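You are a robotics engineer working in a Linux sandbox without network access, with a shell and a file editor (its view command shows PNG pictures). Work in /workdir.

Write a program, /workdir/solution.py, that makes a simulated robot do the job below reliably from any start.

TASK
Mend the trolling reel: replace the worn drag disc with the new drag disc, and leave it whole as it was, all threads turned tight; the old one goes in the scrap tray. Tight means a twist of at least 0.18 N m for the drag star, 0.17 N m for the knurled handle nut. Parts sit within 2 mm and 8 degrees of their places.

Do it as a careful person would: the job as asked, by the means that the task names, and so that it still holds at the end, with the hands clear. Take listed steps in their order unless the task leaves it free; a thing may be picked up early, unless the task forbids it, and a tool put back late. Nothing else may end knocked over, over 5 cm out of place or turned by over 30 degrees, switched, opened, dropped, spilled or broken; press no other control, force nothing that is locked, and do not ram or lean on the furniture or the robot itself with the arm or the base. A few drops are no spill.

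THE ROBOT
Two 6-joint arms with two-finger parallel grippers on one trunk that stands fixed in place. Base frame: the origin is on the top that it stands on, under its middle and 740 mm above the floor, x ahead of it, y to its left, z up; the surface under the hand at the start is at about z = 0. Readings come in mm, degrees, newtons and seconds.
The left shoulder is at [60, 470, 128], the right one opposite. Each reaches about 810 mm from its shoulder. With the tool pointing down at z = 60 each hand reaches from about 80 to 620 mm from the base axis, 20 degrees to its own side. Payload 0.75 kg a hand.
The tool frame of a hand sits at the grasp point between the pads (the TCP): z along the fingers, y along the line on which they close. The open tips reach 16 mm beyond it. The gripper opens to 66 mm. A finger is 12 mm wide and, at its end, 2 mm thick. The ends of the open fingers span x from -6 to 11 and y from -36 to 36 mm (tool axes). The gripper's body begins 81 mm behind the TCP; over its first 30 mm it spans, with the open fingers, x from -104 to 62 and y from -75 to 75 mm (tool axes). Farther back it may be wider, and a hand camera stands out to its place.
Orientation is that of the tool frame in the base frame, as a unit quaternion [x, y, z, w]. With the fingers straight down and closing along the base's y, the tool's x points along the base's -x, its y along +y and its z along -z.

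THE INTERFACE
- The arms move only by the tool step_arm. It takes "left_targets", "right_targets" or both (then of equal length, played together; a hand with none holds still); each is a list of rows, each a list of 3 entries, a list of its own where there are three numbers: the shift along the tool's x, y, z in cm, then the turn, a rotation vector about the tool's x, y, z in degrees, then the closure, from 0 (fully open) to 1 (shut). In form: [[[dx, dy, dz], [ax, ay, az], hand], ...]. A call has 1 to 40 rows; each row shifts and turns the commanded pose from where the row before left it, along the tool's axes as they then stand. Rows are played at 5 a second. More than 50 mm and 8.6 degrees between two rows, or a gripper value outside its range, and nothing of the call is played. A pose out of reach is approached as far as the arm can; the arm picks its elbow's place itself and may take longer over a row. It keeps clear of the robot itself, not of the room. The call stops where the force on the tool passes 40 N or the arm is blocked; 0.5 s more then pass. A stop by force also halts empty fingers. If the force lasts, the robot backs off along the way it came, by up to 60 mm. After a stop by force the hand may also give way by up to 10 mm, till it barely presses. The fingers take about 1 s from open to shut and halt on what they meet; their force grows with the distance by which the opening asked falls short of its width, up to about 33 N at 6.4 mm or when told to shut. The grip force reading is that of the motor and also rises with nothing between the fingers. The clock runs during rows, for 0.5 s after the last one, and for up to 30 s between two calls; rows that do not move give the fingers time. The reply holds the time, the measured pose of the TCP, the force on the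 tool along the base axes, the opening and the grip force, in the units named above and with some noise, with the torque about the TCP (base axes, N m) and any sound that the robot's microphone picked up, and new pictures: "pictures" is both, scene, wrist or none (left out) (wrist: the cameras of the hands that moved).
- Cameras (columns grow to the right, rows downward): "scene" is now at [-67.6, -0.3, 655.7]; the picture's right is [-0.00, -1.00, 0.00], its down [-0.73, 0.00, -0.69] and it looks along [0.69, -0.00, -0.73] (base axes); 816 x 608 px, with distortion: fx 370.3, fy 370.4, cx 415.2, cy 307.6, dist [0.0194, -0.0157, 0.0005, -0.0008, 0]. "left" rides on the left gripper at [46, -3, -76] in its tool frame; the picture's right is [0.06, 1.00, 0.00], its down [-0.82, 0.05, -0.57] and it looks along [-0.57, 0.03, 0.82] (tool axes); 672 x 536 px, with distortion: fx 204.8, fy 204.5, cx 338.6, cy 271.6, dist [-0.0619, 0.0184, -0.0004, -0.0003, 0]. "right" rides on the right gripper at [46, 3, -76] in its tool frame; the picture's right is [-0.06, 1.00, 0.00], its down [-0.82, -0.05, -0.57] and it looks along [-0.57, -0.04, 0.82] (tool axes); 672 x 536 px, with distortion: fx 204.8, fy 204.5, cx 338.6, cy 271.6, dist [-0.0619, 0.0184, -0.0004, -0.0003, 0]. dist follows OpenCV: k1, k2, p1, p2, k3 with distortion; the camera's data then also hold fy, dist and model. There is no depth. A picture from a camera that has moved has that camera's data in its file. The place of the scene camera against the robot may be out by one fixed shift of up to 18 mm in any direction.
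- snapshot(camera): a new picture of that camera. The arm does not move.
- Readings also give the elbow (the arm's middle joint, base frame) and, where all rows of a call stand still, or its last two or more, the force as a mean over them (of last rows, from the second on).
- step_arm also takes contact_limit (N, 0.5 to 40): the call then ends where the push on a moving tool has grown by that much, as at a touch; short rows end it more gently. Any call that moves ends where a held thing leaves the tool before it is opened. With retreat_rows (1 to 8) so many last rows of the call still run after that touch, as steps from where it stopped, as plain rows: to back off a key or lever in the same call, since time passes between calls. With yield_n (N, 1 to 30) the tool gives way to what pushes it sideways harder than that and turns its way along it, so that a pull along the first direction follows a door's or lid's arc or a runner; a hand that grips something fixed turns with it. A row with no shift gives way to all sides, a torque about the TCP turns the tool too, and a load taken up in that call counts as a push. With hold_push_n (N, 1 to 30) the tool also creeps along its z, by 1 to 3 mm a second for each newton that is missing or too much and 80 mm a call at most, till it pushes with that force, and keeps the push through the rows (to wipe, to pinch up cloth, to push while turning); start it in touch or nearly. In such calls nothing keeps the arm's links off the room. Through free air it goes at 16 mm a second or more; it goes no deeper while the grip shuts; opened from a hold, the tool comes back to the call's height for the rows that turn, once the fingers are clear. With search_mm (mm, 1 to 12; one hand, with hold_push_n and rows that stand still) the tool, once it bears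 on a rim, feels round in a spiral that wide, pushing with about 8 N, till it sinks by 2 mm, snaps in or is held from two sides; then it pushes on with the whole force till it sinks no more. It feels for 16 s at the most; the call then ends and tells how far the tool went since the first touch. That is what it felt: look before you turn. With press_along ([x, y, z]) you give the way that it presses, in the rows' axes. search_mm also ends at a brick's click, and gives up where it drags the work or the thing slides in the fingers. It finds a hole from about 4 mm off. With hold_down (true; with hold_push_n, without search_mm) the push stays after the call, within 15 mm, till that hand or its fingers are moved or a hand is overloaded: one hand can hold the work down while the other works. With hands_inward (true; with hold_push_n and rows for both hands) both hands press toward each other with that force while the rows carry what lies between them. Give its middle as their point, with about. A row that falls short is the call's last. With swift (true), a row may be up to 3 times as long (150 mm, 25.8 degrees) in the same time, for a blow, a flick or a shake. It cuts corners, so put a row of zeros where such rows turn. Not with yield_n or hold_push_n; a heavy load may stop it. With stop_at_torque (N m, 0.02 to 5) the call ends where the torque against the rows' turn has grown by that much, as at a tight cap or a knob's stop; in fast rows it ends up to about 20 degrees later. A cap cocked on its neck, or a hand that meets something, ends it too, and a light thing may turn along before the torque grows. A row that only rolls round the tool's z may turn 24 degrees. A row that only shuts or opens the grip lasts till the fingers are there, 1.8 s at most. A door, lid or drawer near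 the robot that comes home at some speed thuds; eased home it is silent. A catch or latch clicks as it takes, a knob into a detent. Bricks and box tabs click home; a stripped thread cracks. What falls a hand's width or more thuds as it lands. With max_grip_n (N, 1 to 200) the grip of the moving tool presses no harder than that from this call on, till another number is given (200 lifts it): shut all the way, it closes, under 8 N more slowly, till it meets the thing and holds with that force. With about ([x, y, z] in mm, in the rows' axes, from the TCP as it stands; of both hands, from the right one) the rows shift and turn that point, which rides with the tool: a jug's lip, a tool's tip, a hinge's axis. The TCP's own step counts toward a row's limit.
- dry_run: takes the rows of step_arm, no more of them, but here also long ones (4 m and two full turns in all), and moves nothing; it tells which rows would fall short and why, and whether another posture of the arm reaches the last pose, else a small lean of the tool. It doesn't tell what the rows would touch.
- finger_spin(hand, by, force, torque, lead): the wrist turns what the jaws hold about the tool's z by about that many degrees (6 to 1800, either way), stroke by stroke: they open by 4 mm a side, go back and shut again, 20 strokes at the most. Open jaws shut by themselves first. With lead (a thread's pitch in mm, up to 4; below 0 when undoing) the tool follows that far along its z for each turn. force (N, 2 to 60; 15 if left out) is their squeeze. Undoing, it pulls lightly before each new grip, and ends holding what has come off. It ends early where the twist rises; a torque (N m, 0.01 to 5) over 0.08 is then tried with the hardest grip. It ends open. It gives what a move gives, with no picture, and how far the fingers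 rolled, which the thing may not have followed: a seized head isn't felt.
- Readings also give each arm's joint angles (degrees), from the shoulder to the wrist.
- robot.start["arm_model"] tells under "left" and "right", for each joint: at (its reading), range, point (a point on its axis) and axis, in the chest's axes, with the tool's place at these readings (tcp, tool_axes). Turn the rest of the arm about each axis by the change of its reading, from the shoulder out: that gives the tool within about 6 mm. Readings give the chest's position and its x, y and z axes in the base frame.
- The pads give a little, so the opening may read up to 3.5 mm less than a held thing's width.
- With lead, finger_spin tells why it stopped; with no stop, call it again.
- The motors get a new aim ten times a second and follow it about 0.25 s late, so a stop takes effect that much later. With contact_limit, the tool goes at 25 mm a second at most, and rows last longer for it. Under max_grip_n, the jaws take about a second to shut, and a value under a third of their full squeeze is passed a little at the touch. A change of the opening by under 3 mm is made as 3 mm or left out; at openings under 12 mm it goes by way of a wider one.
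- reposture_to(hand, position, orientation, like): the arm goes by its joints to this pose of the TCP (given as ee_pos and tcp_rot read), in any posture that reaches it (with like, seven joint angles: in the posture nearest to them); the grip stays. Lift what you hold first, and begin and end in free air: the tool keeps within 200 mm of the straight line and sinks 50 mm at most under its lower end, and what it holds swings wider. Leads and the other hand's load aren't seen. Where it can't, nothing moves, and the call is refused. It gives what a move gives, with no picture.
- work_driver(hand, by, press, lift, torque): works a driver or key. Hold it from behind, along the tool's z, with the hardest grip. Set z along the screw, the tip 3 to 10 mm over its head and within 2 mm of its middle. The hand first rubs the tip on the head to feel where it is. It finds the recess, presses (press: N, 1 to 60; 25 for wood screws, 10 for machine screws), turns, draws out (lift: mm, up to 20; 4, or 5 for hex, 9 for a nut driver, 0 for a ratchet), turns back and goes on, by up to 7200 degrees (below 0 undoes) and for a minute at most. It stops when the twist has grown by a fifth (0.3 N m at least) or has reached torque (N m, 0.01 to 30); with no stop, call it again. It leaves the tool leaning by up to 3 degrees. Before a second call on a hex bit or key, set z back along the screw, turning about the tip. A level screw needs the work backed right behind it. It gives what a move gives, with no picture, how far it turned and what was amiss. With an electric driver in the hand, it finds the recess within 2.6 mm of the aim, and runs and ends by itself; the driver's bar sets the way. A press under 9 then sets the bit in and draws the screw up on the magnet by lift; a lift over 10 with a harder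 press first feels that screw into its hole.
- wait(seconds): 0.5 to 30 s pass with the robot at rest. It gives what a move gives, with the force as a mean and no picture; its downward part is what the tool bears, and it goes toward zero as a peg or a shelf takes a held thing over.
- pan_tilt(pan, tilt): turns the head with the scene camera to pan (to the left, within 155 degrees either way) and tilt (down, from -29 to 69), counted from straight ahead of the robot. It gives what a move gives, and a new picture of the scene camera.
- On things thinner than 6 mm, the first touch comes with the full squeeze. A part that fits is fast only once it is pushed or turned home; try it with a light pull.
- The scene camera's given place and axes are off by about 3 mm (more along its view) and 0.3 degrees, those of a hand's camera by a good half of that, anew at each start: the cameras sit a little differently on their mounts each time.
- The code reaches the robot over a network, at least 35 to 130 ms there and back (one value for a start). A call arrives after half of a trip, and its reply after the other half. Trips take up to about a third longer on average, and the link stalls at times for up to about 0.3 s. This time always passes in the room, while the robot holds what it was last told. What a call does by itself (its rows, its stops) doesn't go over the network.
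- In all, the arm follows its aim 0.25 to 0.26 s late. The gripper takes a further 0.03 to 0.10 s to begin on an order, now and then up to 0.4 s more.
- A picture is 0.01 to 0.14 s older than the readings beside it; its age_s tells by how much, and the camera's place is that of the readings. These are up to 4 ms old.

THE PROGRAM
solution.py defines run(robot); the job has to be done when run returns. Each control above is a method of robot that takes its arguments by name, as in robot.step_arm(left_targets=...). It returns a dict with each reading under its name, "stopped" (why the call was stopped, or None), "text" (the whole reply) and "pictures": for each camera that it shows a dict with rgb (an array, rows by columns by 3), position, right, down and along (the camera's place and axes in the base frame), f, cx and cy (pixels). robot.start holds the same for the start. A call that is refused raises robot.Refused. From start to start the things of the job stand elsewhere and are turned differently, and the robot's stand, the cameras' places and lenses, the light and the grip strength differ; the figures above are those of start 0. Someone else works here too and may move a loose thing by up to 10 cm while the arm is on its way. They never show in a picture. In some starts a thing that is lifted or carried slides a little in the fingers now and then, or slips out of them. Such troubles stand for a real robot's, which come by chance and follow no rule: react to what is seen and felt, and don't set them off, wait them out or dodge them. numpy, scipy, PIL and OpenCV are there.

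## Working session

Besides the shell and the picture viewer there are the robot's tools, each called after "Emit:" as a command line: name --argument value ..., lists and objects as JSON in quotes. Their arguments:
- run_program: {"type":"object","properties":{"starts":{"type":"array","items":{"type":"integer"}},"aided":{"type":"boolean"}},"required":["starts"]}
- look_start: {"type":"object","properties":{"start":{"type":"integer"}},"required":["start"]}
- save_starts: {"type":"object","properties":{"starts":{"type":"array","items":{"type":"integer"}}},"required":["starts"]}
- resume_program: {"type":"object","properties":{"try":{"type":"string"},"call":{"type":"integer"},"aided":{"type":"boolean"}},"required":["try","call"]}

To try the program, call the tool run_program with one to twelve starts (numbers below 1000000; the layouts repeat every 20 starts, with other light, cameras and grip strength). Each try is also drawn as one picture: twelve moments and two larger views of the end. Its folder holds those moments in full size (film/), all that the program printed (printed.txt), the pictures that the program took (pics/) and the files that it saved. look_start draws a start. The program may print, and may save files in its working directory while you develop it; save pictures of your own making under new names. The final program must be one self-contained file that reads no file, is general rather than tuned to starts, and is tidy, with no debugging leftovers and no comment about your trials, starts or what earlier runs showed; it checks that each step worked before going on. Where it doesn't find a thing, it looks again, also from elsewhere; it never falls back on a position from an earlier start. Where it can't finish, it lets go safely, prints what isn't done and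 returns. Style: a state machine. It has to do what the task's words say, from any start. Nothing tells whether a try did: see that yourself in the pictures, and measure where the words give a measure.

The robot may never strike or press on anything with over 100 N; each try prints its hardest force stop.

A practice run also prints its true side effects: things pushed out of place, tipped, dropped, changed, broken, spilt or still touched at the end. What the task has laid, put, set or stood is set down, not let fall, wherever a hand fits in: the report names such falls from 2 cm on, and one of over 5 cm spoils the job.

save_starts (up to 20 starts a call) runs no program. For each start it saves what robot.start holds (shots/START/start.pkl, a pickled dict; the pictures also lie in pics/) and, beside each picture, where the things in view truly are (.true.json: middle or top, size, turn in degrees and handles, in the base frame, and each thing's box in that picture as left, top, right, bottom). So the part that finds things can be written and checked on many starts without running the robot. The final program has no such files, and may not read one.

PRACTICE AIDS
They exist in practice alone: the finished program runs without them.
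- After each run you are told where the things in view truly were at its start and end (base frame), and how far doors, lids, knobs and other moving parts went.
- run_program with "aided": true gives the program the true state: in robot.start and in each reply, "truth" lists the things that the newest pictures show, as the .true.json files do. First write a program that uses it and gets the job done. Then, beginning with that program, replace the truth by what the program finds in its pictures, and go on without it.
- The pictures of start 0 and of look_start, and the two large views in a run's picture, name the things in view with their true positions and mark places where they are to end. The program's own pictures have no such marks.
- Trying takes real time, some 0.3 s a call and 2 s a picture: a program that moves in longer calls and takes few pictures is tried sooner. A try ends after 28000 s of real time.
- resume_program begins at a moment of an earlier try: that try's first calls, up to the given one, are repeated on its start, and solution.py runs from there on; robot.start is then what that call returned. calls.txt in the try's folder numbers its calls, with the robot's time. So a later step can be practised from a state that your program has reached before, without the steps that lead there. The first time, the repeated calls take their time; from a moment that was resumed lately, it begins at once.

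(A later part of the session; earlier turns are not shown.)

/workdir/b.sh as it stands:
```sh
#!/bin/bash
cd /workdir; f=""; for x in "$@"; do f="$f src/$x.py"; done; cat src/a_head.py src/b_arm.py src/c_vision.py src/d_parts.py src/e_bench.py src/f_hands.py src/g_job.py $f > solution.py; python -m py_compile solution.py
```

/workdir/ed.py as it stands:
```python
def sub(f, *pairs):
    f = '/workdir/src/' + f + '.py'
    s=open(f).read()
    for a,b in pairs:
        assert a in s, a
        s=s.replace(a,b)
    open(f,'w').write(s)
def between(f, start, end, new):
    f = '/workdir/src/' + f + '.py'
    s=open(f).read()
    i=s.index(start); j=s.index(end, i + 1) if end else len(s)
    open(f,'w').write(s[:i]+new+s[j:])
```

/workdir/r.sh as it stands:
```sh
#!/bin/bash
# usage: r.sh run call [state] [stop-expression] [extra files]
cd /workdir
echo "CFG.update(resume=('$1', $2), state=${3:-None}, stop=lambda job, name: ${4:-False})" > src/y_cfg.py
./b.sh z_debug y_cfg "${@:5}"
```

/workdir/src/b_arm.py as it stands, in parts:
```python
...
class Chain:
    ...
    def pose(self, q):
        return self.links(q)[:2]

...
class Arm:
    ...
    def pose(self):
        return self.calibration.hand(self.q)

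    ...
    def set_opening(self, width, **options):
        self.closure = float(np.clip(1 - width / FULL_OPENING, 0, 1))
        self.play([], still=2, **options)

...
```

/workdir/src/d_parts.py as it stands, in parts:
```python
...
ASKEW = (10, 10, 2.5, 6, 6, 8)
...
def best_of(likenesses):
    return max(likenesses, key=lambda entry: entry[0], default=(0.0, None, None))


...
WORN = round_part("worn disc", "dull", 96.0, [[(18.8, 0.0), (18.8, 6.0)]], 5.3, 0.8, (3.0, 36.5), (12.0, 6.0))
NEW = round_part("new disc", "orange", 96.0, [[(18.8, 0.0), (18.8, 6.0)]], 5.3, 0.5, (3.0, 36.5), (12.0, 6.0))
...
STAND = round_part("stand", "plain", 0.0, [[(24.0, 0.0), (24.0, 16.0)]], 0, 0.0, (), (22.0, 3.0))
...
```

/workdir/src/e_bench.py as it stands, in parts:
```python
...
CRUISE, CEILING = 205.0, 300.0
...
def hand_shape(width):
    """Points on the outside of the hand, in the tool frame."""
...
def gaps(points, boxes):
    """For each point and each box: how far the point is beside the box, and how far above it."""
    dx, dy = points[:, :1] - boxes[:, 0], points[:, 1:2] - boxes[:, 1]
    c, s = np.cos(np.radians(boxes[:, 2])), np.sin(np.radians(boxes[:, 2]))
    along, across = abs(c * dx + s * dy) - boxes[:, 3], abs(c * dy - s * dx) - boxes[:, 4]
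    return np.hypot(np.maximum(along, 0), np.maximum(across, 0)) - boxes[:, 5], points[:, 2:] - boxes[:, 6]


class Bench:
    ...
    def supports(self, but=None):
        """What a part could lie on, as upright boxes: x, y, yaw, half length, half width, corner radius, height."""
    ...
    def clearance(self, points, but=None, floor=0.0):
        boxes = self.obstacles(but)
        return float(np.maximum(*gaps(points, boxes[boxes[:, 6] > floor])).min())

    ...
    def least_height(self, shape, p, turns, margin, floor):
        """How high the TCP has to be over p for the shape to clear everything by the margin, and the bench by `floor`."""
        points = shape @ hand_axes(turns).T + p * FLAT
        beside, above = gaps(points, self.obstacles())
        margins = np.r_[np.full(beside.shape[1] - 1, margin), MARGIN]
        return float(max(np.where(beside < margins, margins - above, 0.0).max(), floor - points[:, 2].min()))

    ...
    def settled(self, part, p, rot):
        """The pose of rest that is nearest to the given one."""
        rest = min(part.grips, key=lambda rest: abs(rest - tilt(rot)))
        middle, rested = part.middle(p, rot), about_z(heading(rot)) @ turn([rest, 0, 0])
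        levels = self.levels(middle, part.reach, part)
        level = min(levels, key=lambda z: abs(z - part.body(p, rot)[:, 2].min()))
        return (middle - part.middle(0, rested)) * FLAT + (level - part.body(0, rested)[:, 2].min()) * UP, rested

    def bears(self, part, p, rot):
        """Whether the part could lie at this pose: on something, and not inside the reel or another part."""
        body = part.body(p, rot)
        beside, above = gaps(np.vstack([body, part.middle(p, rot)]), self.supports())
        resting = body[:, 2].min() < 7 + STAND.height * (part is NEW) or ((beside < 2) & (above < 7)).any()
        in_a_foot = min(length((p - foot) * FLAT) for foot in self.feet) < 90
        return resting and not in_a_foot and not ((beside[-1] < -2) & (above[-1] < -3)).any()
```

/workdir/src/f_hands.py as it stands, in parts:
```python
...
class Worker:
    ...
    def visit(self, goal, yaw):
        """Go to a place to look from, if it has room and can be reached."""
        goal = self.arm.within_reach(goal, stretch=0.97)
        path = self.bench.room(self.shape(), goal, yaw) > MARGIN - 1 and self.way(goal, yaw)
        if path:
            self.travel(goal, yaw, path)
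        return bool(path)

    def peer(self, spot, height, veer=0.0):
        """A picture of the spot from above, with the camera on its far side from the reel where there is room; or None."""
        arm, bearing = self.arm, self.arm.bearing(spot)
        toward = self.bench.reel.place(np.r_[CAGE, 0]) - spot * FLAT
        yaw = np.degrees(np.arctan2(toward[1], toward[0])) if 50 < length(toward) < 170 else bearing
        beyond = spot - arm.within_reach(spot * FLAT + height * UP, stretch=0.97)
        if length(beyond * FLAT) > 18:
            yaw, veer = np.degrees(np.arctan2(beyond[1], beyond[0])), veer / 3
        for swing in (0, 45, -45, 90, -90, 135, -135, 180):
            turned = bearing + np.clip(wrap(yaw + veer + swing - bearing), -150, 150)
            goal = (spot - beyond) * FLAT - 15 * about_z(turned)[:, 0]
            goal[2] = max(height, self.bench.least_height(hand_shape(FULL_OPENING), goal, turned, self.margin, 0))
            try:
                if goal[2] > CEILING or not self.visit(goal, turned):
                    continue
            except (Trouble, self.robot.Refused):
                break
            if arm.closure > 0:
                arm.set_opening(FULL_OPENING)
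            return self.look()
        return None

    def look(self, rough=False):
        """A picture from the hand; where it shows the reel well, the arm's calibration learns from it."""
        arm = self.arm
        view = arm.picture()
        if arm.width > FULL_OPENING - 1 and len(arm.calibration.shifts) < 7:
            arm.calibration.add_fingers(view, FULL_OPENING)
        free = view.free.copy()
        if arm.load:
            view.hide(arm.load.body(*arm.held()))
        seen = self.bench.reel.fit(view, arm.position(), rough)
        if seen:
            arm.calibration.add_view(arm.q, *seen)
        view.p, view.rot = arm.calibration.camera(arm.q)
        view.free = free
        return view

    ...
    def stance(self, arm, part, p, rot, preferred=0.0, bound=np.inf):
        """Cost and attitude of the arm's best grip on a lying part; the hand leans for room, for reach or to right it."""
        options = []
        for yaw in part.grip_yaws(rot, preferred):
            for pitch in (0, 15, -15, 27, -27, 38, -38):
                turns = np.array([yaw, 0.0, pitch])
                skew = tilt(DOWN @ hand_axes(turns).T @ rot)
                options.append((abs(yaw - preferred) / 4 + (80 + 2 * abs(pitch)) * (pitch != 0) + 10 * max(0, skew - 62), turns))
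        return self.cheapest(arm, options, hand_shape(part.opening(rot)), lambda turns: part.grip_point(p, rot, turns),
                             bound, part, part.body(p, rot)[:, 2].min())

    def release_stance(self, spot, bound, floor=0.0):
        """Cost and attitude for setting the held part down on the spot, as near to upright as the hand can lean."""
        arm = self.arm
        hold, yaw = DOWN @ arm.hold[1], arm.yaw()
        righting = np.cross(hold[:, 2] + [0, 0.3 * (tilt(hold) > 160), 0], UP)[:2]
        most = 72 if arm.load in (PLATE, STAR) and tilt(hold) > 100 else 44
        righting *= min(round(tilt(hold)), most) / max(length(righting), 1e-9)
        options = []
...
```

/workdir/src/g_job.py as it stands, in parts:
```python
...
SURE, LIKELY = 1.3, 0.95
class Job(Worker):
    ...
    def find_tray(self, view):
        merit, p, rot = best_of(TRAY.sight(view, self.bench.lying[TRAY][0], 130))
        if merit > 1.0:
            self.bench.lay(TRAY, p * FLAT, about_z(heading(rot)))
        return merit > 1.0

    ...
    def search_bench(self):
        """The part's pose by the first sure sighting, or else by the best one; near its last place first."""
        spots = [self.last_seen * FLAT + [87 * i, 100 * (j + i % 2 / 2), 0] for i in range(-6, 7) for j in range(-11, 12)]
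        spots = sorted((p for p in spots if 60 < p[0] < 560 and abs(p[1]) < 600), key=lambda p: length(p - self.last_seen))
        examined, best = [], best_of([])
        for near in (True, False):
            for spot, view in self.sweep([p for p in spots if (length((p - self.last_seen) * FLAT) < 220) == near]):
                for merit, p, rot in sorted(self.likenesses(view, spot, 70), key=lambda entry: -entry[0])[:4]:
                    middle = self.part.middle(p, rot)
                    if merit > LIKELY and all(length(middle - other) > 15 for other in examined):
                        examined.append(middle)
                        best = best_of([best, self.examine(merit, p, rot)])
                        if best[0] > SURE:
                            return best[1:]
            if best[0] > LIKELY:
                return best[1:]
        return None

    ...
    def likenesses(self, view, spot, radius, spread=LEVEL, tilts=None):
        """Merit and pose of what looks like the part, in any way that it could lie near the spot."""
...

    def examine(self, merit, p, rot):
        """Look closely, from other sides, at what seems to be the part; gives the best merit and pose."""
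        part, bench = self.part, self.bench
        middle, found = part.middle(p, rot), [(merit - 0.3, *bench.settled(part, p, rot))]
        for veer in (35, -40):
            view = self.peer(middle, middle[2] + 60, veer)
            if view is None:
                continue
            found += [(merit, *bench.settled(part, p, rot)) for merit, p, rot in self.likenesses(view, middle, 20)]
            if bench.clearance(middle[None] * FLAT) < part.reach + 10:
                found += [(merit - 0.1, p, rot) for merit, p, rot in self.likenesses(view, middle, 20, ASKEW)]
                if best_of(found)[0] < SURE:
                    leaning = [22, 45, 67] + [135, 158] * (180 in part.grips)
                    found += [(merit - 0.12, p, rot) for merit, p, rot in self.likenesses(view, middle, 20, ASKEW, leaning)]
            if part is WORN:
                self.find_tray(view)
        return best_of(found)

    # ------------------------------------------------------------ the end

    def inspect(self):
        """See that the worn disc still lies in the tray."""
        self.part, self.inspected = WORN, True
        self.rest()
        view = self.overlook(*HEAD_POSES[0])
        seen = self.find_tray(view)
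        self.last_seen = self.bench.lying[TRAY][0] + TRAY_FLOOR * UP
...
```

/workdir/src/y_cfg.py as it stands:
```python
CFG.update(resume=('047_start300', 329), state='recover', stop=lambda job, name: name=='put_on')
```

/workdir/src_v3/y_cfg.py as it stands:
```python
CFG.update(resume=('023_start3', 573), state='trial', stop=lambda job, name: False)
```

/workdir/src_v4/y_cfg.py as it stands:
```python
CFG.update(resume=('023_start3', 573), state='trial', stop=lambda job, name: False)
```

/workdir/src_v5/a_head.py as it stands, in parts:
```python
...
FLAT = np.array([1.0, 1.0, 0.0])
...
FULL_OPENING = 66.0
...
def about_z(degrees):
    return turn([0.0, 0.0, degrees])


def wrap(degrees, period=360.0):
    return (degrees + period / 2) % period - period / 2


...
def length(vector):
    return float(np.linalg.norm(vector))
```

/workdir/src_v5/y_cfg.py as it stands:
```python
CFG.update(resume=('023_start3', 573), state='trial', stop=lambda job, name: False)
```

```bash
cd /workdir && awk '/== put_on handle nut/{p=1} p' runs/050_start327/log.txt | grep -v "reel #" | cut -c1-150 | head -48; awk '/== search pressure plate/{p=1} p' runs/050_start334/log.txt | grep -v "reel #" | cut -c1-110 | head -80 | grep -v "70  none"
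```

```text
== put_on handle nut [left] call 693 t 992
    locate #100 handle nut r 12 at [291.9 205.3 177.3] off [-0.1 -0.  -0.2] rot [ 1.4  2.  75.4] 0.53 | 0.80 true [291.4 205 177] yaw -18 tilt 0
    hold [ 2.9  0.1 21. ] [  0.    0.  -36.4]
  bear above 2.5 err [ 2.  -2.4  2.5] p [293.4 206.3 181.8] lean [-0.3  0.5] yaw 111.3 w 24.0 f [ 4.2 -6.7  6.2] tw -0.09
== screw handle nut [left] call 703 t 1006
  roll -320 p [290.6 207.4 178.8] lean [0.1 0.5] yaw -207.8 w 23.8 f [ 4.1 -5.2  6.2] tw -0.15 idle 0.09
  pull False p [290.7 207.2 179. ] lean [-0.2 -0.3] yaw -207.2 w 23.8 f [ 5.8 -6.7  4.9] tw 0.13
  close True [24.0] err [0.7 0.2 0.1] p [292.1 209.  177. ] lean [-0.1 -0. ] yaw 109.9 w 24.0 f [-2.   2.  -0.2] tw 0.01
  roll -319 p [290.3 207.4 176.2] lean [-0.5 -0.4] yaw -208.5 w 24.0 f [ 2.9 -5.7  5.1] tw -0.11 idle 0.09
  close True [23.8] err [ 0.9 -0.1  0.8] p [292.2 208.7 176.8] lean [-0.2  0.2] yaw 111.7 w 23.8 f [ 5.2 -4.8  1. ] tw 0.12
  roll -320 p [290.7 207.1 176. ] lean [0.1 0.1] yaw -207.9 w 23.8 f [ 6.1 -6.8  3.9] tw -0.16 idle 0.09
  close True [23.5] err [ 0.9 -0.2 -0.6] p [292.2 208.6 174.5] lean [-0.1 -0.1] yaw 110.4 w 23.5 f [ 1.8 -0.2 -0.7] tw 0.10
  roll -319 p [290.6 207.3 173.9] lean [-0.5 -0.2] yaw -207.6 w 23.8 f [ 5.5 -5.7  1.4] tw -0.12 idle 0.08
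  close True [23.5] err [0.9 0.  0.2] p [292.2 208.8 174.5] lean [-0.2  0. ] yaw 111.6 w 23.5 f [-0.2  1.5 -3.3] tw -0.05
  roll -320 p [290.4 207.4 173.9] lean [-0.4 -0.2] yaw -208.4 w 23.5 f [ 4.3 -3.2  1.1] tw -0.16 idle 0.09
  close True [23.3] err [ 0.6  0.5 -0.1] p [291.9 209.3 173.2] lean [-0.2 -0.1] yaw 111.0 w 23.3 f [-5.3  4.4 -1.6] tw -0.14
  roll -320 p [290.1 207.6 172.7] lean [-0.6 -0.4] yaw -208.3 w 23.3 f [ 2.4 -3.8  4.3] tw -0.11 idle 0.08
  close True [23.8] err [ 0.9 -0.1 -0.8] p [292.2 208.7 171.6] lean [0.2 0.1] yaw 111.6 w 23.8 f [-1.8  3.7  0.4] tw 0.11
  roll -174 p [294.7 203.3 171. ] lean [-0.1 -0.1] yaw -60.6 w 23.5 f [-1.1  4.   3.4] tw -0.14 idle 0.08
  roll -148 p [290.7 207.2 170.3] lean [-0.4 -0.3] yaw -209.3 w 23.5 f [ 2.4 -1.7  6.6] tw -0.12 idle 0.08
  close True [23.8] err [ 0.9  0.1 -0.7] p [292.3 208.9 170.9] lean [-0.3  0. ] yaw 110.8 w 23.8 f [-4.9  4.3 -0.9] tw -0.10
    TEXT 764 ['stopped in row 24 (left hand): the torque grew by the amount asked; the commanded pose is now the measured one']
  roll -319 p [294.3 202.5 170.1] lean [-0.  0.] yaw -73.8 w 23.8 f [ 3.4 -2.8  2.4] tw 0.27 STOP idle 0.08
  roll -2 p [294.2 202.5 170.1] lean [-0.2 -0. ] yaw -74.6 w 23.8 f [-0.9 -1.1 -0.1] tw -0.39 idle 0.08
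  roll -2 p [294.  202.4 170.1] lean [-0.2 -0.1] yaw -77.0 w 24.0 f [ 2.4 -4.1  2.1] tw -0.37 idle 0.08
== withdraw handle nut [left] call 767 t 1129
== inspect handle nut [left] call 770 t 1131
    tray True [415.5 -89.1  -0. ] true [409.4 -90 0] yaw -61 tilt 0
== finish worn disc [left] call 772 t 1137
END call 772 t 1137.0
== search pressure plate [left] call 432 t 595
    on shaft #67 None | true [441.4 209 0] yaw -90 tilt 0
    likeliest #68 [390.1 226.5   0. ] 70  1.01 [443.5 212.1   5.1] tilt 0 yaw -1 true [441.4 209 0] yaw -90 ti
    likeliest #69 [443.5 212.1  11.1] 20  0.95 [445.4 210.2  -2.3] tilt 0 yaw -1 true [441.4 209 0] yaw -90 ti
    likeliest #70 [443.5 212.1  11.1] 20  0.90 [444.4 210.9   2.5] tilt 0 yaw 1 true [441.4 209 0] yaw -90 til
    likeliest #71 [390.1 326.5   0. ] 70  0.92 [337.5 259.2  18.2] tilt 89 yaw 92 true [441.4 209 0] yaw -90 t
    likeliest #72 [390.1 126.5   0. ] 70  1.38 [330.5 161.1  28.8] tilt 90 yaw -180 true [441.4 209 0] yaw -90
    likeliest #73 [330.5 167.1  28.8] 20  0.49 [326.8 176.2  -0.6] tilt 0 yaw -0 true [441.4 209 0] yaw -90 ti
    likeliest #73 [330.5 167.1  28.8] 20 askew 0.53 [326.9 176.9  -1.7] tilt 8 yaw -0 true [441.4 209 0] yaw -
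    likeliest #73 [330.5 167.1  28.8] 20 leaning 0.93 [325.3 179.2  19.3] tilt 70 yaw -2 true [441.4 209 0] ya
    likeliest #74 [330.5 167.1  28.8] 20  0.18 [321.1 168.3  11.3] tilt 180 yaw 2 true [441.4 209 0] yaw -90 t
    likeliest #74 [330.5 167.1  28.8] 20 askew 0.16 [324.1 180.9  19.4] tilt 163 yaw -1 true [441.4 209 0] yaw
    likeliest #74 [330.5 167.1  28.8] 20 leaning 0.69 [330.9 175.9  14.5] tilt 50 yaw -93 true [441.4 209 0] y
    likeliest #75 [303.1 276.5   0. ] 70  0.79 [338.3 226.4  -0.7] tilt 0 yaw -1 true [441.4 209 0] yaw -90 ti
    likeliest #76 [477.1 276.5   0. ] 70  1.41 [443.4 209.7   0.2] tilt 0 yaw -0 true [441.4 209 0] yaw -90 ti
    likeliest #77 [539.1 321.1  18.6] 20  1.10 [536.4 315.7  18.7] tilt 90 yaw -176 true [441.4 209 0] yaw -90
    likeliest #77 [539.1 321.1  18.6] 20 askew 0.95 [536.3 315.5  18.7] tilt 88 yaw -175 true [441.4 209 0] ya
    likeliest #77 [539.1 321.1  18.6] 20 leaning 0.55 [531.3 303.6  18.1] tilt 67 yaw 170 true [441.4 209 0] y
    likeliest #78 [539.1 321.1  18.6] 20  0.81 [532.2 310.   18.7] tilt 90 yaw -13 true [441.4 209 0] yaw -90 
    likeliest #78 [539.1 321.1  18.6] 20 askew 0.92 [531.8 310.1  18.8] tilt 86 yaw -13 true [441.4 209 0] yaw
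    likeliest #78 [539.1 321.1  18.6] 20 leaning 0.89 [535.9 320.5  17.6] tilt 72 yaw 4 true [441.4 209 0] yaw
    likeliest #79 [303.1 176.5   0. ] 70  0.68 [317.3 245.   50.6] tilt 90 yaw 87 true [441.4 209 0] yaw -90 t
    likeliest #80 [477.1 176.5   0. ] 70  1.37 [442.8 210.   13.2] tilt 180 yaw -0 true [441.4 209 0] yaw -90 
    likeliest #81 [552.7 199.6  18.5] 20  1.33 [552.2 205.1  18.5] tilt 90 yaw -2 true [441.4 209 0] yaw -90 t
    likeliest #81 [552.7 199.6  18.5] 20 askew 1.33 [553.6 205.   17.9] tilt 87 yaw -2 true [441.4 209 0] yaw 
    likeliest #82 [552.7 199.6  18.5] 20  0.71 [542.8 179.7  -0.3] tilt 0 yaw -1 true [441.4 209 0] yaw -90 ti
    likeliest #82 [552.7 199.6  18.5] 20 askew 0.78 [542.4 177.1  -1.8] tilt 15 yaw -0 true [441.4 209 0] yaw 
  FOUND 0.00 [552.2 205.1  18.7] tilt 90 yaw -2 true [441.4 209 0] yaw -90 tilt 0
== fetch pressure plate [left] call 463 t 677
  RAISED Trouble('no hand gets at the pressure plate') p [463.5 256.  300.6] lean [ 0.2 -0.6] yaw -68.8 w 66.0
== recover pressure plate [left] call 463 t 677
== search pressure plate [left] call 463 t 677
    on shaft #82 None 0.27 | 0.39 true [441.4 209 0] yaw -90 tilt 0
    likeliest #83 [551.9 199.1   0. ] 70  0.81 [544.3 182.5  -0. ] tilt 0 yaw 0 true [441.4 209 0] yaw -90 til
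    likeliest #84 [551.9  99.1   0. ] 70  1.00 [528.6 107.8  18.7] tilt 90 yaw -32 true [441.4 209 0] yaw -90 
    likeliest #85 [525.5 102.7  18.7] 20  0.82 [539.2 112.   -0.3] tilt 0 yaw 1 true [441.4 209 0] yaw -90 til
    likeliest #85 [525.5 102.7  18.7] 20 askew 0.80 [540.2 110.   -2.9] tilt 14 yaw -1 true [441.4 209 0] yaw 
    likeliest #85 [525.5 102.7  18.7] 20 leaning 1.33 [511.6  84.7  15.2] tilt 70 yaw 91 true [441.4 209 0] ya
    likeliest #86 [525.5 102.7  18.7] 20  0.83 [531.9 105.9  18.5] tilt 90 yaw -31 true [441.4 209 0] yaw -90 
    likeliest #86 [525.5 102.7  18.7] 20 askew 0.80 [532.3 105.5  18. ] tilt 87 yaw -32 true [441.4 209 0] yaw
    likeliest #86 [525.5 102.7  18.7] 20 leaning 0.90 [533.3 104.1  17.1] tilt 73 yaw -159 true [441.4 209 0] 
    likeliest #87 [551.9 299.1   0. ] 70  1.41 [606.9 315.8  18.7] tilt 90 yaw 1 true [441.4 209 0] yaw -90 ti
    likeliest #88 [531.7 307.5  18.8] 20  1.02 [540.  317.3  18.5] tilt 90 yaw -172 true [441.4 209 0] yaw -90
    likeliest #88 [531.7 307.5  18.8] 20 askew 0.62 [538. 317.  18.] tilt 86 yaw -172 true [441.4 209 0] yaw -
    likeliest #88 [531.7 307.5  18.8] 20 leaning 0.62 [530.9 304.3  18.4] tilt 66 yaw 172 true [441.4 209 0] y
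    likeliest #89 [531.7 307.5  18.8] 20  0.87 [531.8 311.1  18.8] tilt 90 yaw -10 true [441.4 209 0] yaw -90 
    likeliest #89 [531.7 307.5  18.8] 20 askew 0.85 [531.7 311.4  19.3] tilt 88 yaw -9 true [441.4 209 0] yaw 
    likeliest #89 [531.7 307.5  18.8] 20 leaning 0.80 [544.1 320.1  18.3] tilt 73 yaw 5 true [441.4 209 0] yaw
    likeliest #90 [519.5 285.5  18.4] 20  0.57 [513.3 264.9  18.7] tilt 90 yaw 93 true [441.4 209 0] yaw -90 t
    likeliest #90 [519.5 285.5  18.4] 20 askew 0.93 [513.  265.2  19.3] tilt 82 yaw 90 true [441.4 209 0] yaw 
    likeliest #90 [519.5 285.5  18.4] 20 leaning 0.97 [510.5 270.3  18. ] tilt 75 yaw 81 true [441.4 209 0] ya
    likeliest #91 [519.5 285.5  18.4] 20  1.22 [514.4 267.3  18.9] tilt 90 yaw 91 true [441.4 209 0] yaw -90 t
    likeliest #91 [519.5 285.5  18.4] 20 askew 1.17 [514.1 268.1  20.3] tilt 88 yaw 91 true [441.4 209 0] yaw 
    likeliest #91 [519.5 285.5  18.4] 20 leaning 0.72 [512.9 270.   19.6] tilt 65 yaw 95 true [441.4 209 0] ya
    likeliest #92 [520.1 267.4  18.8] 20  0.72 [540.2 248.3   0. ] tilt 0 yaw -0 true [441.4 209 0] yaw -90 ti
    likeliest #92 [520.1 267.4  18.8] 20 askew 0.94 [521.9 260.6  17.9] tilt 80 yaw 86 true [441.4 209 0] yaw 
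    likeliest #92 [520.1 267.4  18.8] 20 leaning 0.96 [532.3 256.1  16.1] tilt 165 yaw -76 true [441.4 209 0] 
    likeliest #93 [520.1 267.4  18.8] 20  1.14 [514.1 275.   18.8] tilt 90 yaw 91 true [441.4 209 0] yaw -90 t
    likeliest #93 [520.1 267.4  18.8] 20 askew 1.22 [513.8 277.2  19.2] tilt 87 yaw 90 true [441.4 209 0] yaw 
    likeliest #93 [520.1 267.4  18.8] 20 leaning 1.03 [534.4 247.5  17.4] tilt 72 yaw -100 true [441.4 209 0] 
    likeliest #94 [464.9 149.1   0. ] 70  1.40 [443.8 209.8   1.7] tilt 0 yaw -1 true [441.4 209 0] yaw -90 ti
    likeliest #95 [443.8 209.8   7.7] 20  0.99 [445.5 209.5  -1.5] tilt 0 yaw -0 true [441.4 209 0] yaw -90 ti
    likeliest #96 [443.8 209.8   7.7] 20  1.12 [443.9 210.8   3. ] tilt 0 yaw -3 true [441.4 209 0] yaw -90 ti
    likeliest #97 [464.9 249.1   0. ] 70  1.40 [443.3 209.4  -0.3] tilt 0 yaw -0 true [441.4 209 0] yaw -90 ti
    likeliest #98 [464.9  49.1   0. ] 70  1.13 [410.9  60.5  28.5] tilt 89 yaw 91 true [441.4 209 0] yaw -90 t
    likeliest #99 [416.9  60.6  28.6] 20  0.60 [410.2  80.8  18.8] tilt 90 yaw -88 true [441.4 209 0] yaw -90 
    likeliest #99 [416.9  60.6  28.6] 20 askew 0.61 [414.4  81.2  29.6] tilt 87 yaw -89 true [441.4 209 0] yaw
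    likeliest #99 [416.9  60.6  28.6] 20 leaning none true [441.4 209 0] yaw -90 tilt 0
    likeliest #100 [416.9  60.6  28.6] 20  0.65 [412.1  60.7  18.8] tilt 90 yaw -91 true [441.4 209 0] yaw -90
    likeliest #100 [416.9  60.6  28.6] 20 askew 0.71 [413.2  56.5  29.2] tilt 86 yaw -90 true [441.4 209 0] ya
    likeliest #100 [416.9  60.6  28.6] 20 leaning 0.67 [395.4  47.7  23.3] tilt 153 yaw 78 true [441.4 209 0] 
    likeliest #101 [464.9 349.1   0. ] 70  0.63 [529.1 311.2  18.9] tilt 90 yaw -8 true [441.4 209 0] yaw -90 
    likeliest #102 [377.9 199.1   0. ] 70  1.30 [443.4 210.9   4.7] tilt 0 yaw 0 true [441.4 209 0] yaw -90 ti
    likeliest #103 [551.9 399.1   0. ] 70  0.50 [582.6 328.6  18.5] tilt 90 yaw -1 true [441.4 209 0] yaw -90 
    likeliest #104 [377.9  99.1   0. ] 70  0.68 [336.2  36.    0.1] tilt 0 yaw 0 true [441.4 209 0] yaw -90 ti
    likeliest #105 [377.9 299.1   0. ] 70  0.76 [321.4 280.7  27.8] tilt 90 yaw 90 true [441.4 209 0] yaw -90 
  FOUND 0.00 [514.4 267.3  18.7] tilt 90 yaw 91 true [441.4 209 0] yaw -90 tilt 0
== fetch pressure plate [left] call 509 t 782
  RAISED Trouble('no hand gets at the pressure plate') p [360.6 307.4 102.9] lean [-0.   0.5] yaw -28.6 w 66.0
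== recover pressure plate [left] call 509 t 782
```

```bash
cd /workdir && cat > e20.py <<'E'
from ed import *
sub('e_bench',
("""    return np.hypot(np.maximum(along, 0), np.maximum(across, 0)) - boxes[:, 5], points[:, 2:] - boxes[:, 6]
""", """    beside = np.hypot(np.maximum(along, 0), np.maximum(across, 0)) + np.minimum(np.maximum(along, across), 0)
    return beside - boxes[:, 5], points[:, 2:] - boxes[:, 6]
"""))
between('e_bench', '    def bears(self', None, '''    def bears(self, part, p, rot):
        """Whether the part could lie at this pose: on something, and not inside anything."""
        body, middle = part.body(p, rot), part.middle(p, rot)
        beside, above = gaps(np.vstack([body, middle]), self.supports())
        resting = body[:, 2].min() < 7 + STAND.height * (part is NEW) or ((beside < 2) & (above < 7)).any()
        return resting and self.clearance(middle[None]) > -3


''')
between('f_hands', "        for swing in (0, 45", "    def look(self", '''        options = []
        for swing in range(-135, 181, 45):
            turned = bearing + np.clip(wrap(yaw + veer + swing - bearing), -150, 150)
            goal = (spot - beyond) * FLAT - 15 * about_z(turned)[:, 0]
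            goal[2] = max(height, self.bench.least_height(hand_shape(FULL_OPENING), goal, turned, self.margin, 0))
            options += [(goal[2] + abs(swing) / 2, goal, turned)] * int(goal[2] < CEILING)
        try:
            if not any(self.visit(*option[1:]) for option in sorted(options, key=lambda option: option[0])):
                return None
        except (Trouble, self.robot.Refused):
            return None
        if arm.closure > 0:
            arm.set_opening(FULL_OPENING)
        return self.look()

''')
sub('g_job',
("""                    if merit > LIKELY and all(length(middle - other) > 15 for other in examined):
                        examined.append(middle)
                        best = best_of([best, self.examine(merit, p, rot)])
                        if best[0] > SURE:
                            return best[1:]
""", """                    if any(length(middle - other) < 15 for other in earlier):
                        best = best_of([best, (merit, *self.bench.settled(self.part, p, rot))])
                    elif merit > LIKELY and all(length(middle - other) > 15 for other in examined):
                        examined.append(middle)
                        best = best_of([best, self.examine(merit, p, rot)])
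                    if best[0] > SURE:
                        return best[1:]
"""),
("""                for merit, p, rot in sorted(self.likenesses(view, spot, 70), key=lambda entry: -entry[0])[:4]:
""", """                earlier = list(examined)
                for merit, p, rot in sorted(self.likenesses(view, spot, 70), key=lambda entry: -entry[0])[:4]:
"""),
("""The part's pose by the first sure sighting, or else by the best one; near its last place first.""",
 """The part's pose by the first sure second sighting, or else by the best one; near its last place first."""))
between('g_job', "    def examine(self", "    # ------------------------------------------------------------ the end", '''    def examine(self, merit, p, rot):
        """Look closely, from other sides, at what seems to be the part; gives the best merit and pose."""
        part, bench = self.part, self.bench
        middle, found, looks = part.middle(p, rot), [], 0
        for view in filter(None, (self.peer(middle, middle[2] + 60, veer) for veer in (35, -40))):
            looks += 1
            found += [(merit, *bench.settled(part, p, rot)) for merit, p, rot in self.likenesses(view, middle, 20)]
            if bench.clearance(middle[None] * FLAT) < part.reach + 10:
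                found += [(merit - 0.1, p, rot) for merit, p, rot in self.likenesses(view, middle, 20, ASKEW)]
                if best_of(found)[0] < SURE:
                    leaning = [22, 45, 67] + [135, 158] * (180 in part.grips)
                    found += [(merit - 0.12, p, rot) for merit, p, rot in self.likenesses(view, middle, 20, ASKEW, leaning)]
            if part is WORN:
                self.find_tray(view)
        return best_of(found) if looks else (merit - 0.3, *bench.settled(part, p, rot))

''')
E
python e20.py && grep -n "^== " runs/050_start334/log.txt | grep "plate" | head -8 && ./r.sh 050_start334 432 "'recover'" "name=='put_on'"
```

```text
114:== take_off pressure plate [left] call 281 t 394
118:== park pressure plate [left] call 295 t 410
185:== fetch pressure plate [left] call 427 t 588
189:== recover pressure plate [left] call 432 t 595
190:== search pressure plate [left] call 432 t 595
225:== fetch pressure plate [left] call 463 t 677
227:== recover pressure plate [left] call 463 t 677
228:== search pressure plate [left] call 463 t 677
```

Emit:
resume_program --try "050_start334" --call 432 --aided true

```text
start 334: the program ran to its end; ended at 661 s after 33 calls; force stops 0; side effects: reel plate is still touched; picture: runs/051_start334/film.png
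truly, at the start (base frame, mm): new drag disc middle [254.0, -93.0, 19.0], turned -99.0 degrees; drag spring stack middle [300.0, 100.0, 118.0], turned -90.0 degrees; crank handle middle [300.0, 100.0, 160.0], turned -90.0 degrees; gear cover middle [300.0, 100.0, 99.0], turned -90.0 degrees; drag star middle [300.0, 100.0, 138.0], turned -90.0 degrees; knurled handle nut middle [300.0, 100.0, 160.0], turned -90.0 degrees; scrap tray top [392.0, -78.0, 4.0], turned -82.0 degrees; leaflet middle [618.0, 112.0, 133.0], turned -89.0 degrees; white stand middle [254.0, -93.0, 8.0], turned -99.0 degrees; scrap tray middle [392.0, -78.0, 11.0], turned -82.0 degrees
truly, at the end (base frame, mm): main gear middle [300.0, 100.0, 92.0], turned -90.0 degrees; new drag disc middle [300.0, 100.0, 99.0], turned -116.0 degrees; pressure plate middle [449.0, 218.0, 40.0], turned -90.0 degrees; drag spring stack middle [285.0, 295.0, 4.0], turned -89.0 degrees; spacer sleeve middle [287.0, 246.0, 6.0], turned -89.0 degrees; crank handle middle [335.0, 293.0, 15.0], turned -89.0 degrees; gear cover middle [228.0, 224.0, 11.0], turned -90.0 degrees; drag star middle [405.0, 317.0, 5.0], turned 31.0 degrees; knurled handle nut middle [370.0, 386.0, 8.0], turned -14.0 degrees; worn drag disc middle [393.0, -78.0, 7.0], turned -130.0 degrees; scrap tray top [392.0, -78.0, 4.0], turned -82.0 degrees; leaflet middle [618.0, 112.0, 133.0], turned -89.0 degrees; scrap tray middle [392.0, -78.0, 11.0], turned -82.0 degrees; white stand middle [254.0, -93.0, 8.0], turned -99.0 degrees
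```

```bash
cd /workdir && cut -c1-130 runs/051_start334/log.txt | head -50
```

```text
== recover pressure plate [left] call 432 t 0
== search pressure plate [left] call 432 t 0
    on shaft #-1 None true [448 218 0] yaw -90 tilt 0
    reel #0 at [105.2 148.4 104.6] innov [ 2.5  2.1 -0.8] [-0.6  0.8 -0.3] sd 1.9
    likeliest #0 [390.1 226.5   0. ] 70  1.04 [443.5 212.1   4.9] tilt 0 yaw -0 true [448 218 0] yaw -90 tilt 0
    likeliest #1 [443.5 212.   10.9] 20  0.92 [445.8 209.8  -2.6] tilt 0 yaw 0 true [448 218 0] yaw -90 tilt 0
    likeliest #2 [443.5 212.   10.9] 20  0.84 [443.9 210.9   2.3] tilt 0 yaw 1 true [448 218 0] yaw -90 tilt 0
    likeliest #3 [390.1 326.5   0. ] 70  0.90 [337.4 259.3  18.6] tilt 89 yaw 91 true [448 218 0] yaw -90 tilt 0
    likeliest #4 [390.1 126.5   0. ] 70  0.57 [351.2 144.   11.3] tilt 0 yaw 4 true [448 218 0] yaw -90 tilt 0
    likeliest #5 [303.1 276.5   0. ] 70  0.68 [281.1 241.8   6.5] tilt 0 yaw -1 true [448 218 0] yaw -90 tilt 0
    likeliest #6 [477.1 276.5   0. ] 70  1.34 [444.2 210.   -0.7] tilt 0 yaw 1 true [448 218 0] yaw -90 tilt 0
  FOUND 0.00 [444.2 209.9   0. ] tilt 0 yaw 1 true [448 218 0] yaw -90 tilt 0
== fetch pressure plate [left] call 447 t 640
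    locate #7 pressure plate r 20 at [444.4 210.6   2.1] off [0.1 0.7 2.1] rot [-0.2  0.1  0.5] 0.61 | 0.73 true [448 218 0] yaw -
    locate #8 pressure plate r 20 at [444.7 210.5   1.5] off [ 0.3 -0.1  1.5] rot [-0.1  0.  -0. ] 0.47 | 0.58 true [448 218 0] ya
== pick_up pressure plate [left] call 452 t 647
  bear above -0.0 err [ 0.7 -1.1 -0. ] p [445.1 206.4  20. ] lean [0.4 0. ] yaw -95.3 w 32.8 f [ 1.7 -1.2  9.1] tw 0.10
  close True [16.4] err [ 0.1 -0.  -0.5] p [444.5 207.5  20.5] lean [ 0.1 -0. ] yaw -95.1 w 16.4 f [ 1.7 -1.4  0.3] tw 0.15
    locate #9 pressure plate r 12 at [445.7 209.1  33.2] off [ 0.5 -1.6 -0.7] rot [ 1.2 -2.6  2.8] 0.62 | 0.71 true [449 218 34] y
    hold [ 1.5  0.7 21.1] [ 0.   0.  97.8]
== put_on pressure plate [left] call 465 t 661
END call 465 t 660.6
```

```bash
cd /workdir && ./b.sh z_debug x15
```

```text
(no output)
```

Emit:
run_program --starts '[336,337,338,339,340,341]' --aided true

```text
start 336: the program ran to its end; ended at 2477 s after 1141 calls; force stops 0; side effects: none; picture: runs/052_start336/film.png
truly, at the start (base frame, mm): new drag disc middle [335.0, -20.0, 19.0], turned -120.0 degrees; drag spring stack middle [250.0, 150.0, 118.0], turned -90.0 degrees; crank handle middle [250.0, 150.0, 160.0], turned -90.0 degrees; gear cover middle [250.0, 150.0, 99.0], turned -90.0 degrees; drag star middle [250.0, 150.0, 138.0], turned -90.0 degrees; knurled handle nut middle [250.0, 150.0, 160.0], turned -90.0 degrees; scrap tray top [331.0, -164.0, 4.0], turned -94.0 degrees; leaflet middle [558.0, 119.0, 133.0], turned -85.0 degrees; white stand middle [335.0, -20.0, 8.0], turned -120.0 degrees; scrap tray middle [331.0, -164.0, 11.0], turned -94.0 degrees
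truly, at the end (base frame, mm): drag spring stack middle [250.0, 150.0, 118.0], turned 3.0 degrees; spacer sleeve middle [250.0, 150.0, 128.0], turned 3.0 degrees; crank handle middle [347.0, 323.0, 15.0], turned -90.0 degrees; gear cover middle [250.0, 150.0, 99.0], turned -27.0 degrees; drag star middle [95.0, 203.0, 5.0], turned -82.0 degrees; knurled handle nut middle [376.0, 417.0, 8.0], turned -12.0 degrees; worn drag disc middle [333.0, -167.0, 7.0], turned -50.0 degrees; scrap tray top [331.0, -164.0, 4.0], turned -94.0 degrees; scrap tray middle [331.0, -164.0, 11.0], turned -94.0 degrees
Stopped, because the drag star has slipped. Not done: the drag star is not refitted; the crank is not refitted; the handle nut is not refitted.

start 337: the program ran to its end; ended at 1328 s after 794 calls; force stops 0; side effects: none; picture: runs/052_start337/film.png
truly, at the start (base frame, mm): new drag disc middle [231.0, -84.0, 19.0], turned -57.0 degrees; drag spring stack middle [250.0, 100.0, 118.0], turned -90.0 degrees; crank handle middle [250.0, 100.0, 160.0], turned -90.0 degrees; gear cover middle [250.0, 100.0, 99.0], turned -90.0 degrees; drag star middle [250.0, 100.0, 138.0], turned -90.0 degrees; knurled handle nut middle [250.0, 100.0, 160.0], turned -90.0 degrees; scrap tray top [348.0, -133.0, 4.0], turned -76.0 degrees; leaflet middle [588.0, 163.0, 133.0], turned -91.0 degrees; white stand middle [231.0, -84.0, 8.0], turned -57.0 degrees
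truly, at the end (base frame, mm): drag spring stack middle [250.0, 100.0, 118.0], turned -91.0 degrees; crank handle middle [250.0, 100.0, 160.0], turned 90.0 degrees; gear cover middle [250.0, 100.0, 99.0], turned -90.0 degrees; drag star middle [250.0, 100.0, 138.0], turned -30.0 degrees; knurled handle nut middle [250.0, 100.0, 160.0], turned -29.0 degrees; worn drag disc middle [350.0, -131.0, 7.0], turned -89.0 degrees; scrap tray top [348.0, -133.0, 4.0], turned -76.0 degrees; scrap tray middle [348.0, -133.0, 11.0], turned -76.0 degrees
The new drag disc is fitted, the threads are tight and the worn disc lies in the scrap tray.

start 338: the program ran to its end; ended at 1156 s after 788 calls; force stops 0; side effects: none; picture: runs/052_start338/film.png
truly, at the start (base frame, mm): new drag disc middle [278.0, -32.0, 19.0], turned -102.0 degrees; drag spring stack middle [300.0, 100.0, 118.0], turned -90.0 degrees; crank handle middle [300.0, 100.0, 160.0], turned -90.0 degrees; gear cover middle [300.0, 100.0, 99.0], turned -90.0 degrees; drag star middle [300.0, 100.0, 138.0], turned -90.0 degrees; knurled handle nut middle [300.0, 100.0, 160.0], turned -90.0 degrees; scrap tray top [388.0, -68.0, 4.0], turned 97.0 degrees; white stand middle [278.0, -32.0, 8.0], turned -102.0 degrees; leaflet middle [635.0, 95.0, 133.0], turned -110.0 degrees; scrap tray middle [388.0, -68.0, 11.0], turned 97.0 degrees
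truly, at the end (base frame, mm): drag spring stack middle [300.0, 100.0, 118.0], turned 27.0 degrees; crank handle middle [300.0, 100.0, 160.0], turned -91.0 degrees; gear cover middle [300.0, 100.0, 99.0], turned -90.0 degrees; drag star middle [300.0, 100.0, 138.0], turned -82.0 degrees; knurled handle nut middle [300.0, 100.0, 160.0], turned -32.0 degrees; worn drag disc middle [388.0, -68.0, 7.0], turned -91.0 degrees; scrap tray top [388.0, -68.0, 4.0], turned 97.0 degrees
The new drag disc is fitted, the threads are tight and the worn disc lies in the scrap tray.

start 339: the program ran to its end; ended at 1459 s after 935 calls; force stops 0; side effects: none; picture: runs/052_start339/film.png
truly, at the start (base frame, mm): new drag disc middle [244.0, -148.0, 19.0], turned -88.0 degrees; drag spring stack middle [300.0, 50.0, 118.0], turned -90.0 degrees; crank handle middle [300.0, 50.0, 160.0], turned -90.0 degrees; gear cover middle [300.0, 50.0, 99.0], turned -90.0 degrees; drag star middle [300.0, 50.0, 138.0], turned -90.0 degrees; knurled handle nut middle [300.0, 50.0, 160.0], turned -90.0 degrees; scrap tray top [324.0, -261.0, 4.0], turned -114.0 degrees; white stand middle [244.0, -148.0, 8.0], turned -88.0 degrees; scrap tray middle [324.0, -261.0, 11.0], turned -114.0 degrees; leaflet middle [615.0, -48.0, 133.0], turned -87.0 degrees
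truly, at the end (base frame, mm): drag spring stack middle [300.0, 49.0, 118.0], turned 124.0 degrees; crank handle middle [300.0, 50.0, 160.0], turned 89.0 degrees; gear cover middle [300.0, 50.0, 99.0], turned -91.0 degrees; drag star middle [300.0, 50.0, 138.0], turned -22.0 degrees; knurled handle nut middle [300.0, 50.0, 160.0], turned 18.0 degrees; worn drag disc middle [326.0, -259.0, 7.0], turned -86.0 degrees; scrap tray top [324.0, -261.0, 4.0], turned -114.0 degrees; scrap tray middle [324.0, -261.0, 11.0], turned -114.0 degrees; white stand middle [244.0, -148.0, 8.0], turned -88.0 degrees
The new drag disc is fitted, the threads are tight and the worn disc lies in the scrap tray.

start 340: the program ran to its end; ended at 1313 s after 837 calls; force stops 0; side effects: reel disc worn was dropped, not set down; picture: runs/052_start340/film.png
truly, at the start (base frame, mm): new drag disc middle [262.0, 64.0, 19.0], turned -88.0 degrees; drag spring stack middle [300.0, 200.0, 118.0], turned -90.0 degrees; crank handle middle [300.0, 200.0, 160.0], turned -90.0 degrees; gear cover middle [300.0, 200.0, 99.0], turned -90.0 degrees; drag star middle [300.0, 200.0, 138.0], turned -90.0 degrees; knurled handle nut middle [300.0, 200.0, 160.0], turned -90.0 degrees; scrap tray top [372.0, -72.0, 4.0], turned -106.0 degrees; leaflet middle [613.0, 183.0, 133.0], turned -98.0 degrees; white stand middle [262.0, 64.0, 8.0], turned -88.0 degrees
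truly, at the end (base frame, mm): drag spring stack middle [300.0, 200.0, 118.0], turned 123.0 degrees; spacer sleeve middle [300.0, 200.0, 128.0], turned -57.0 degrees; crank handle middle [378.0, 359.0, 15.0], turned -49.0 degrees; gear cover middle [300.0, 200.0, 99.0], turned -90.0 degrees; drag star middle [417.0, 405.0, 5.0], turned -121.0 degrees; knurled handle nut middle [391.0, 476.0, 8.0], turned -19.0 degrees; worn drag disc middle [400.0, -65.0, 7.0], turned -92.0 degrees; scrap tray top [372.0, -72.0, 4.0], turned -106.0 degrees; leaflet middle [613.0, 183.0, 133.0], turned -98.0 degrees
Stopped, because the drag star does not take its thread. Not done: the drag star is not refitted; the crank is not refitted; the handle nut is not refitted.

start 341: the program ran to its end; ended at 1369 s after 791 calls; force stops 0; side effects: none; picture: runs/052_start341/film.png
truly, at the start (base frame, mm): new drag disc middle [205.0, -83.0, 19.0], turned -85.0 degrees; drag spring stack middle [250.0, 50.0, 118.0], turned -90.0 degrees; crank handle middle [250.0, 50.0, 160.0], turned -90.0 degrees; gear cover middle [250.0, 50.0, 99.0], turned -90.0 degrees; drag star middle [250.0, 50.0, 138.0], turned -90.0 degrees; knurled handle nut middle [250.0, 50.0, 160.0], turned -90.0 degrees; scrap tray top [196.0, -238.0, 4.0], turned -97.0 degrees; white stand middle [205.0, -83.0, 8.0], turned -85.0 degrees; scrap tray middle [196.0, -238.0, 11.0], turned -97.0 degrees; leaflet middle [593.0, 63.0, 133.0], turned -107.0 degrees
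truly, at the end (base frame, mm): main gear middle [250.0, 50.0, 92.0], turned -90.0 degrees; new drag disc middle [250.0, 50.0, 99.0], turned 0.0 degrees; pressure plate middle [250.0, 50.0, 108.0], turned -89.0 degrees; drag spring stack middle [368.0, 185.0, 4.0], turned -89.0 degrees; spacer sleeve middle [259.0, 209.0, 6.0], turned -90.0 degrees; crank handle middle [306.0, 255.0, 15.0], turned -90.0 degrees; gear cover middle [43.0, 165.0, 11.0], turned 10.0 degrees; drag star middle [378.0, 256.0, 5.0], turned -18.0 degrees; knurled handle nut middle [354.0, 325.0, 8.0], turned -20.0 degrees; worn drag disc middle [199.0, -237.0, 7.0], turned -51.0 degrees; scrap tray top [196.0, -238.0, 4.0], turned -97.0 degrees; scrap tray middle [196.0, -238.0, 11.0], turned -97.0 degrees; reel grease tub middle [670.0, -470.0, 23.0], turned -90.0 degrees; fishing line spool middle [690.0, 550.0, 43.0], turned -90.0 degrees
Stopped, because the gear cover is not to be found. Not done: the gear cover is not refitted; the spring stack is not refitted; the spacer sleeve is not refitted; the drag star is not refitted; the crank is not refitted; the handle nut is not refitted.
```

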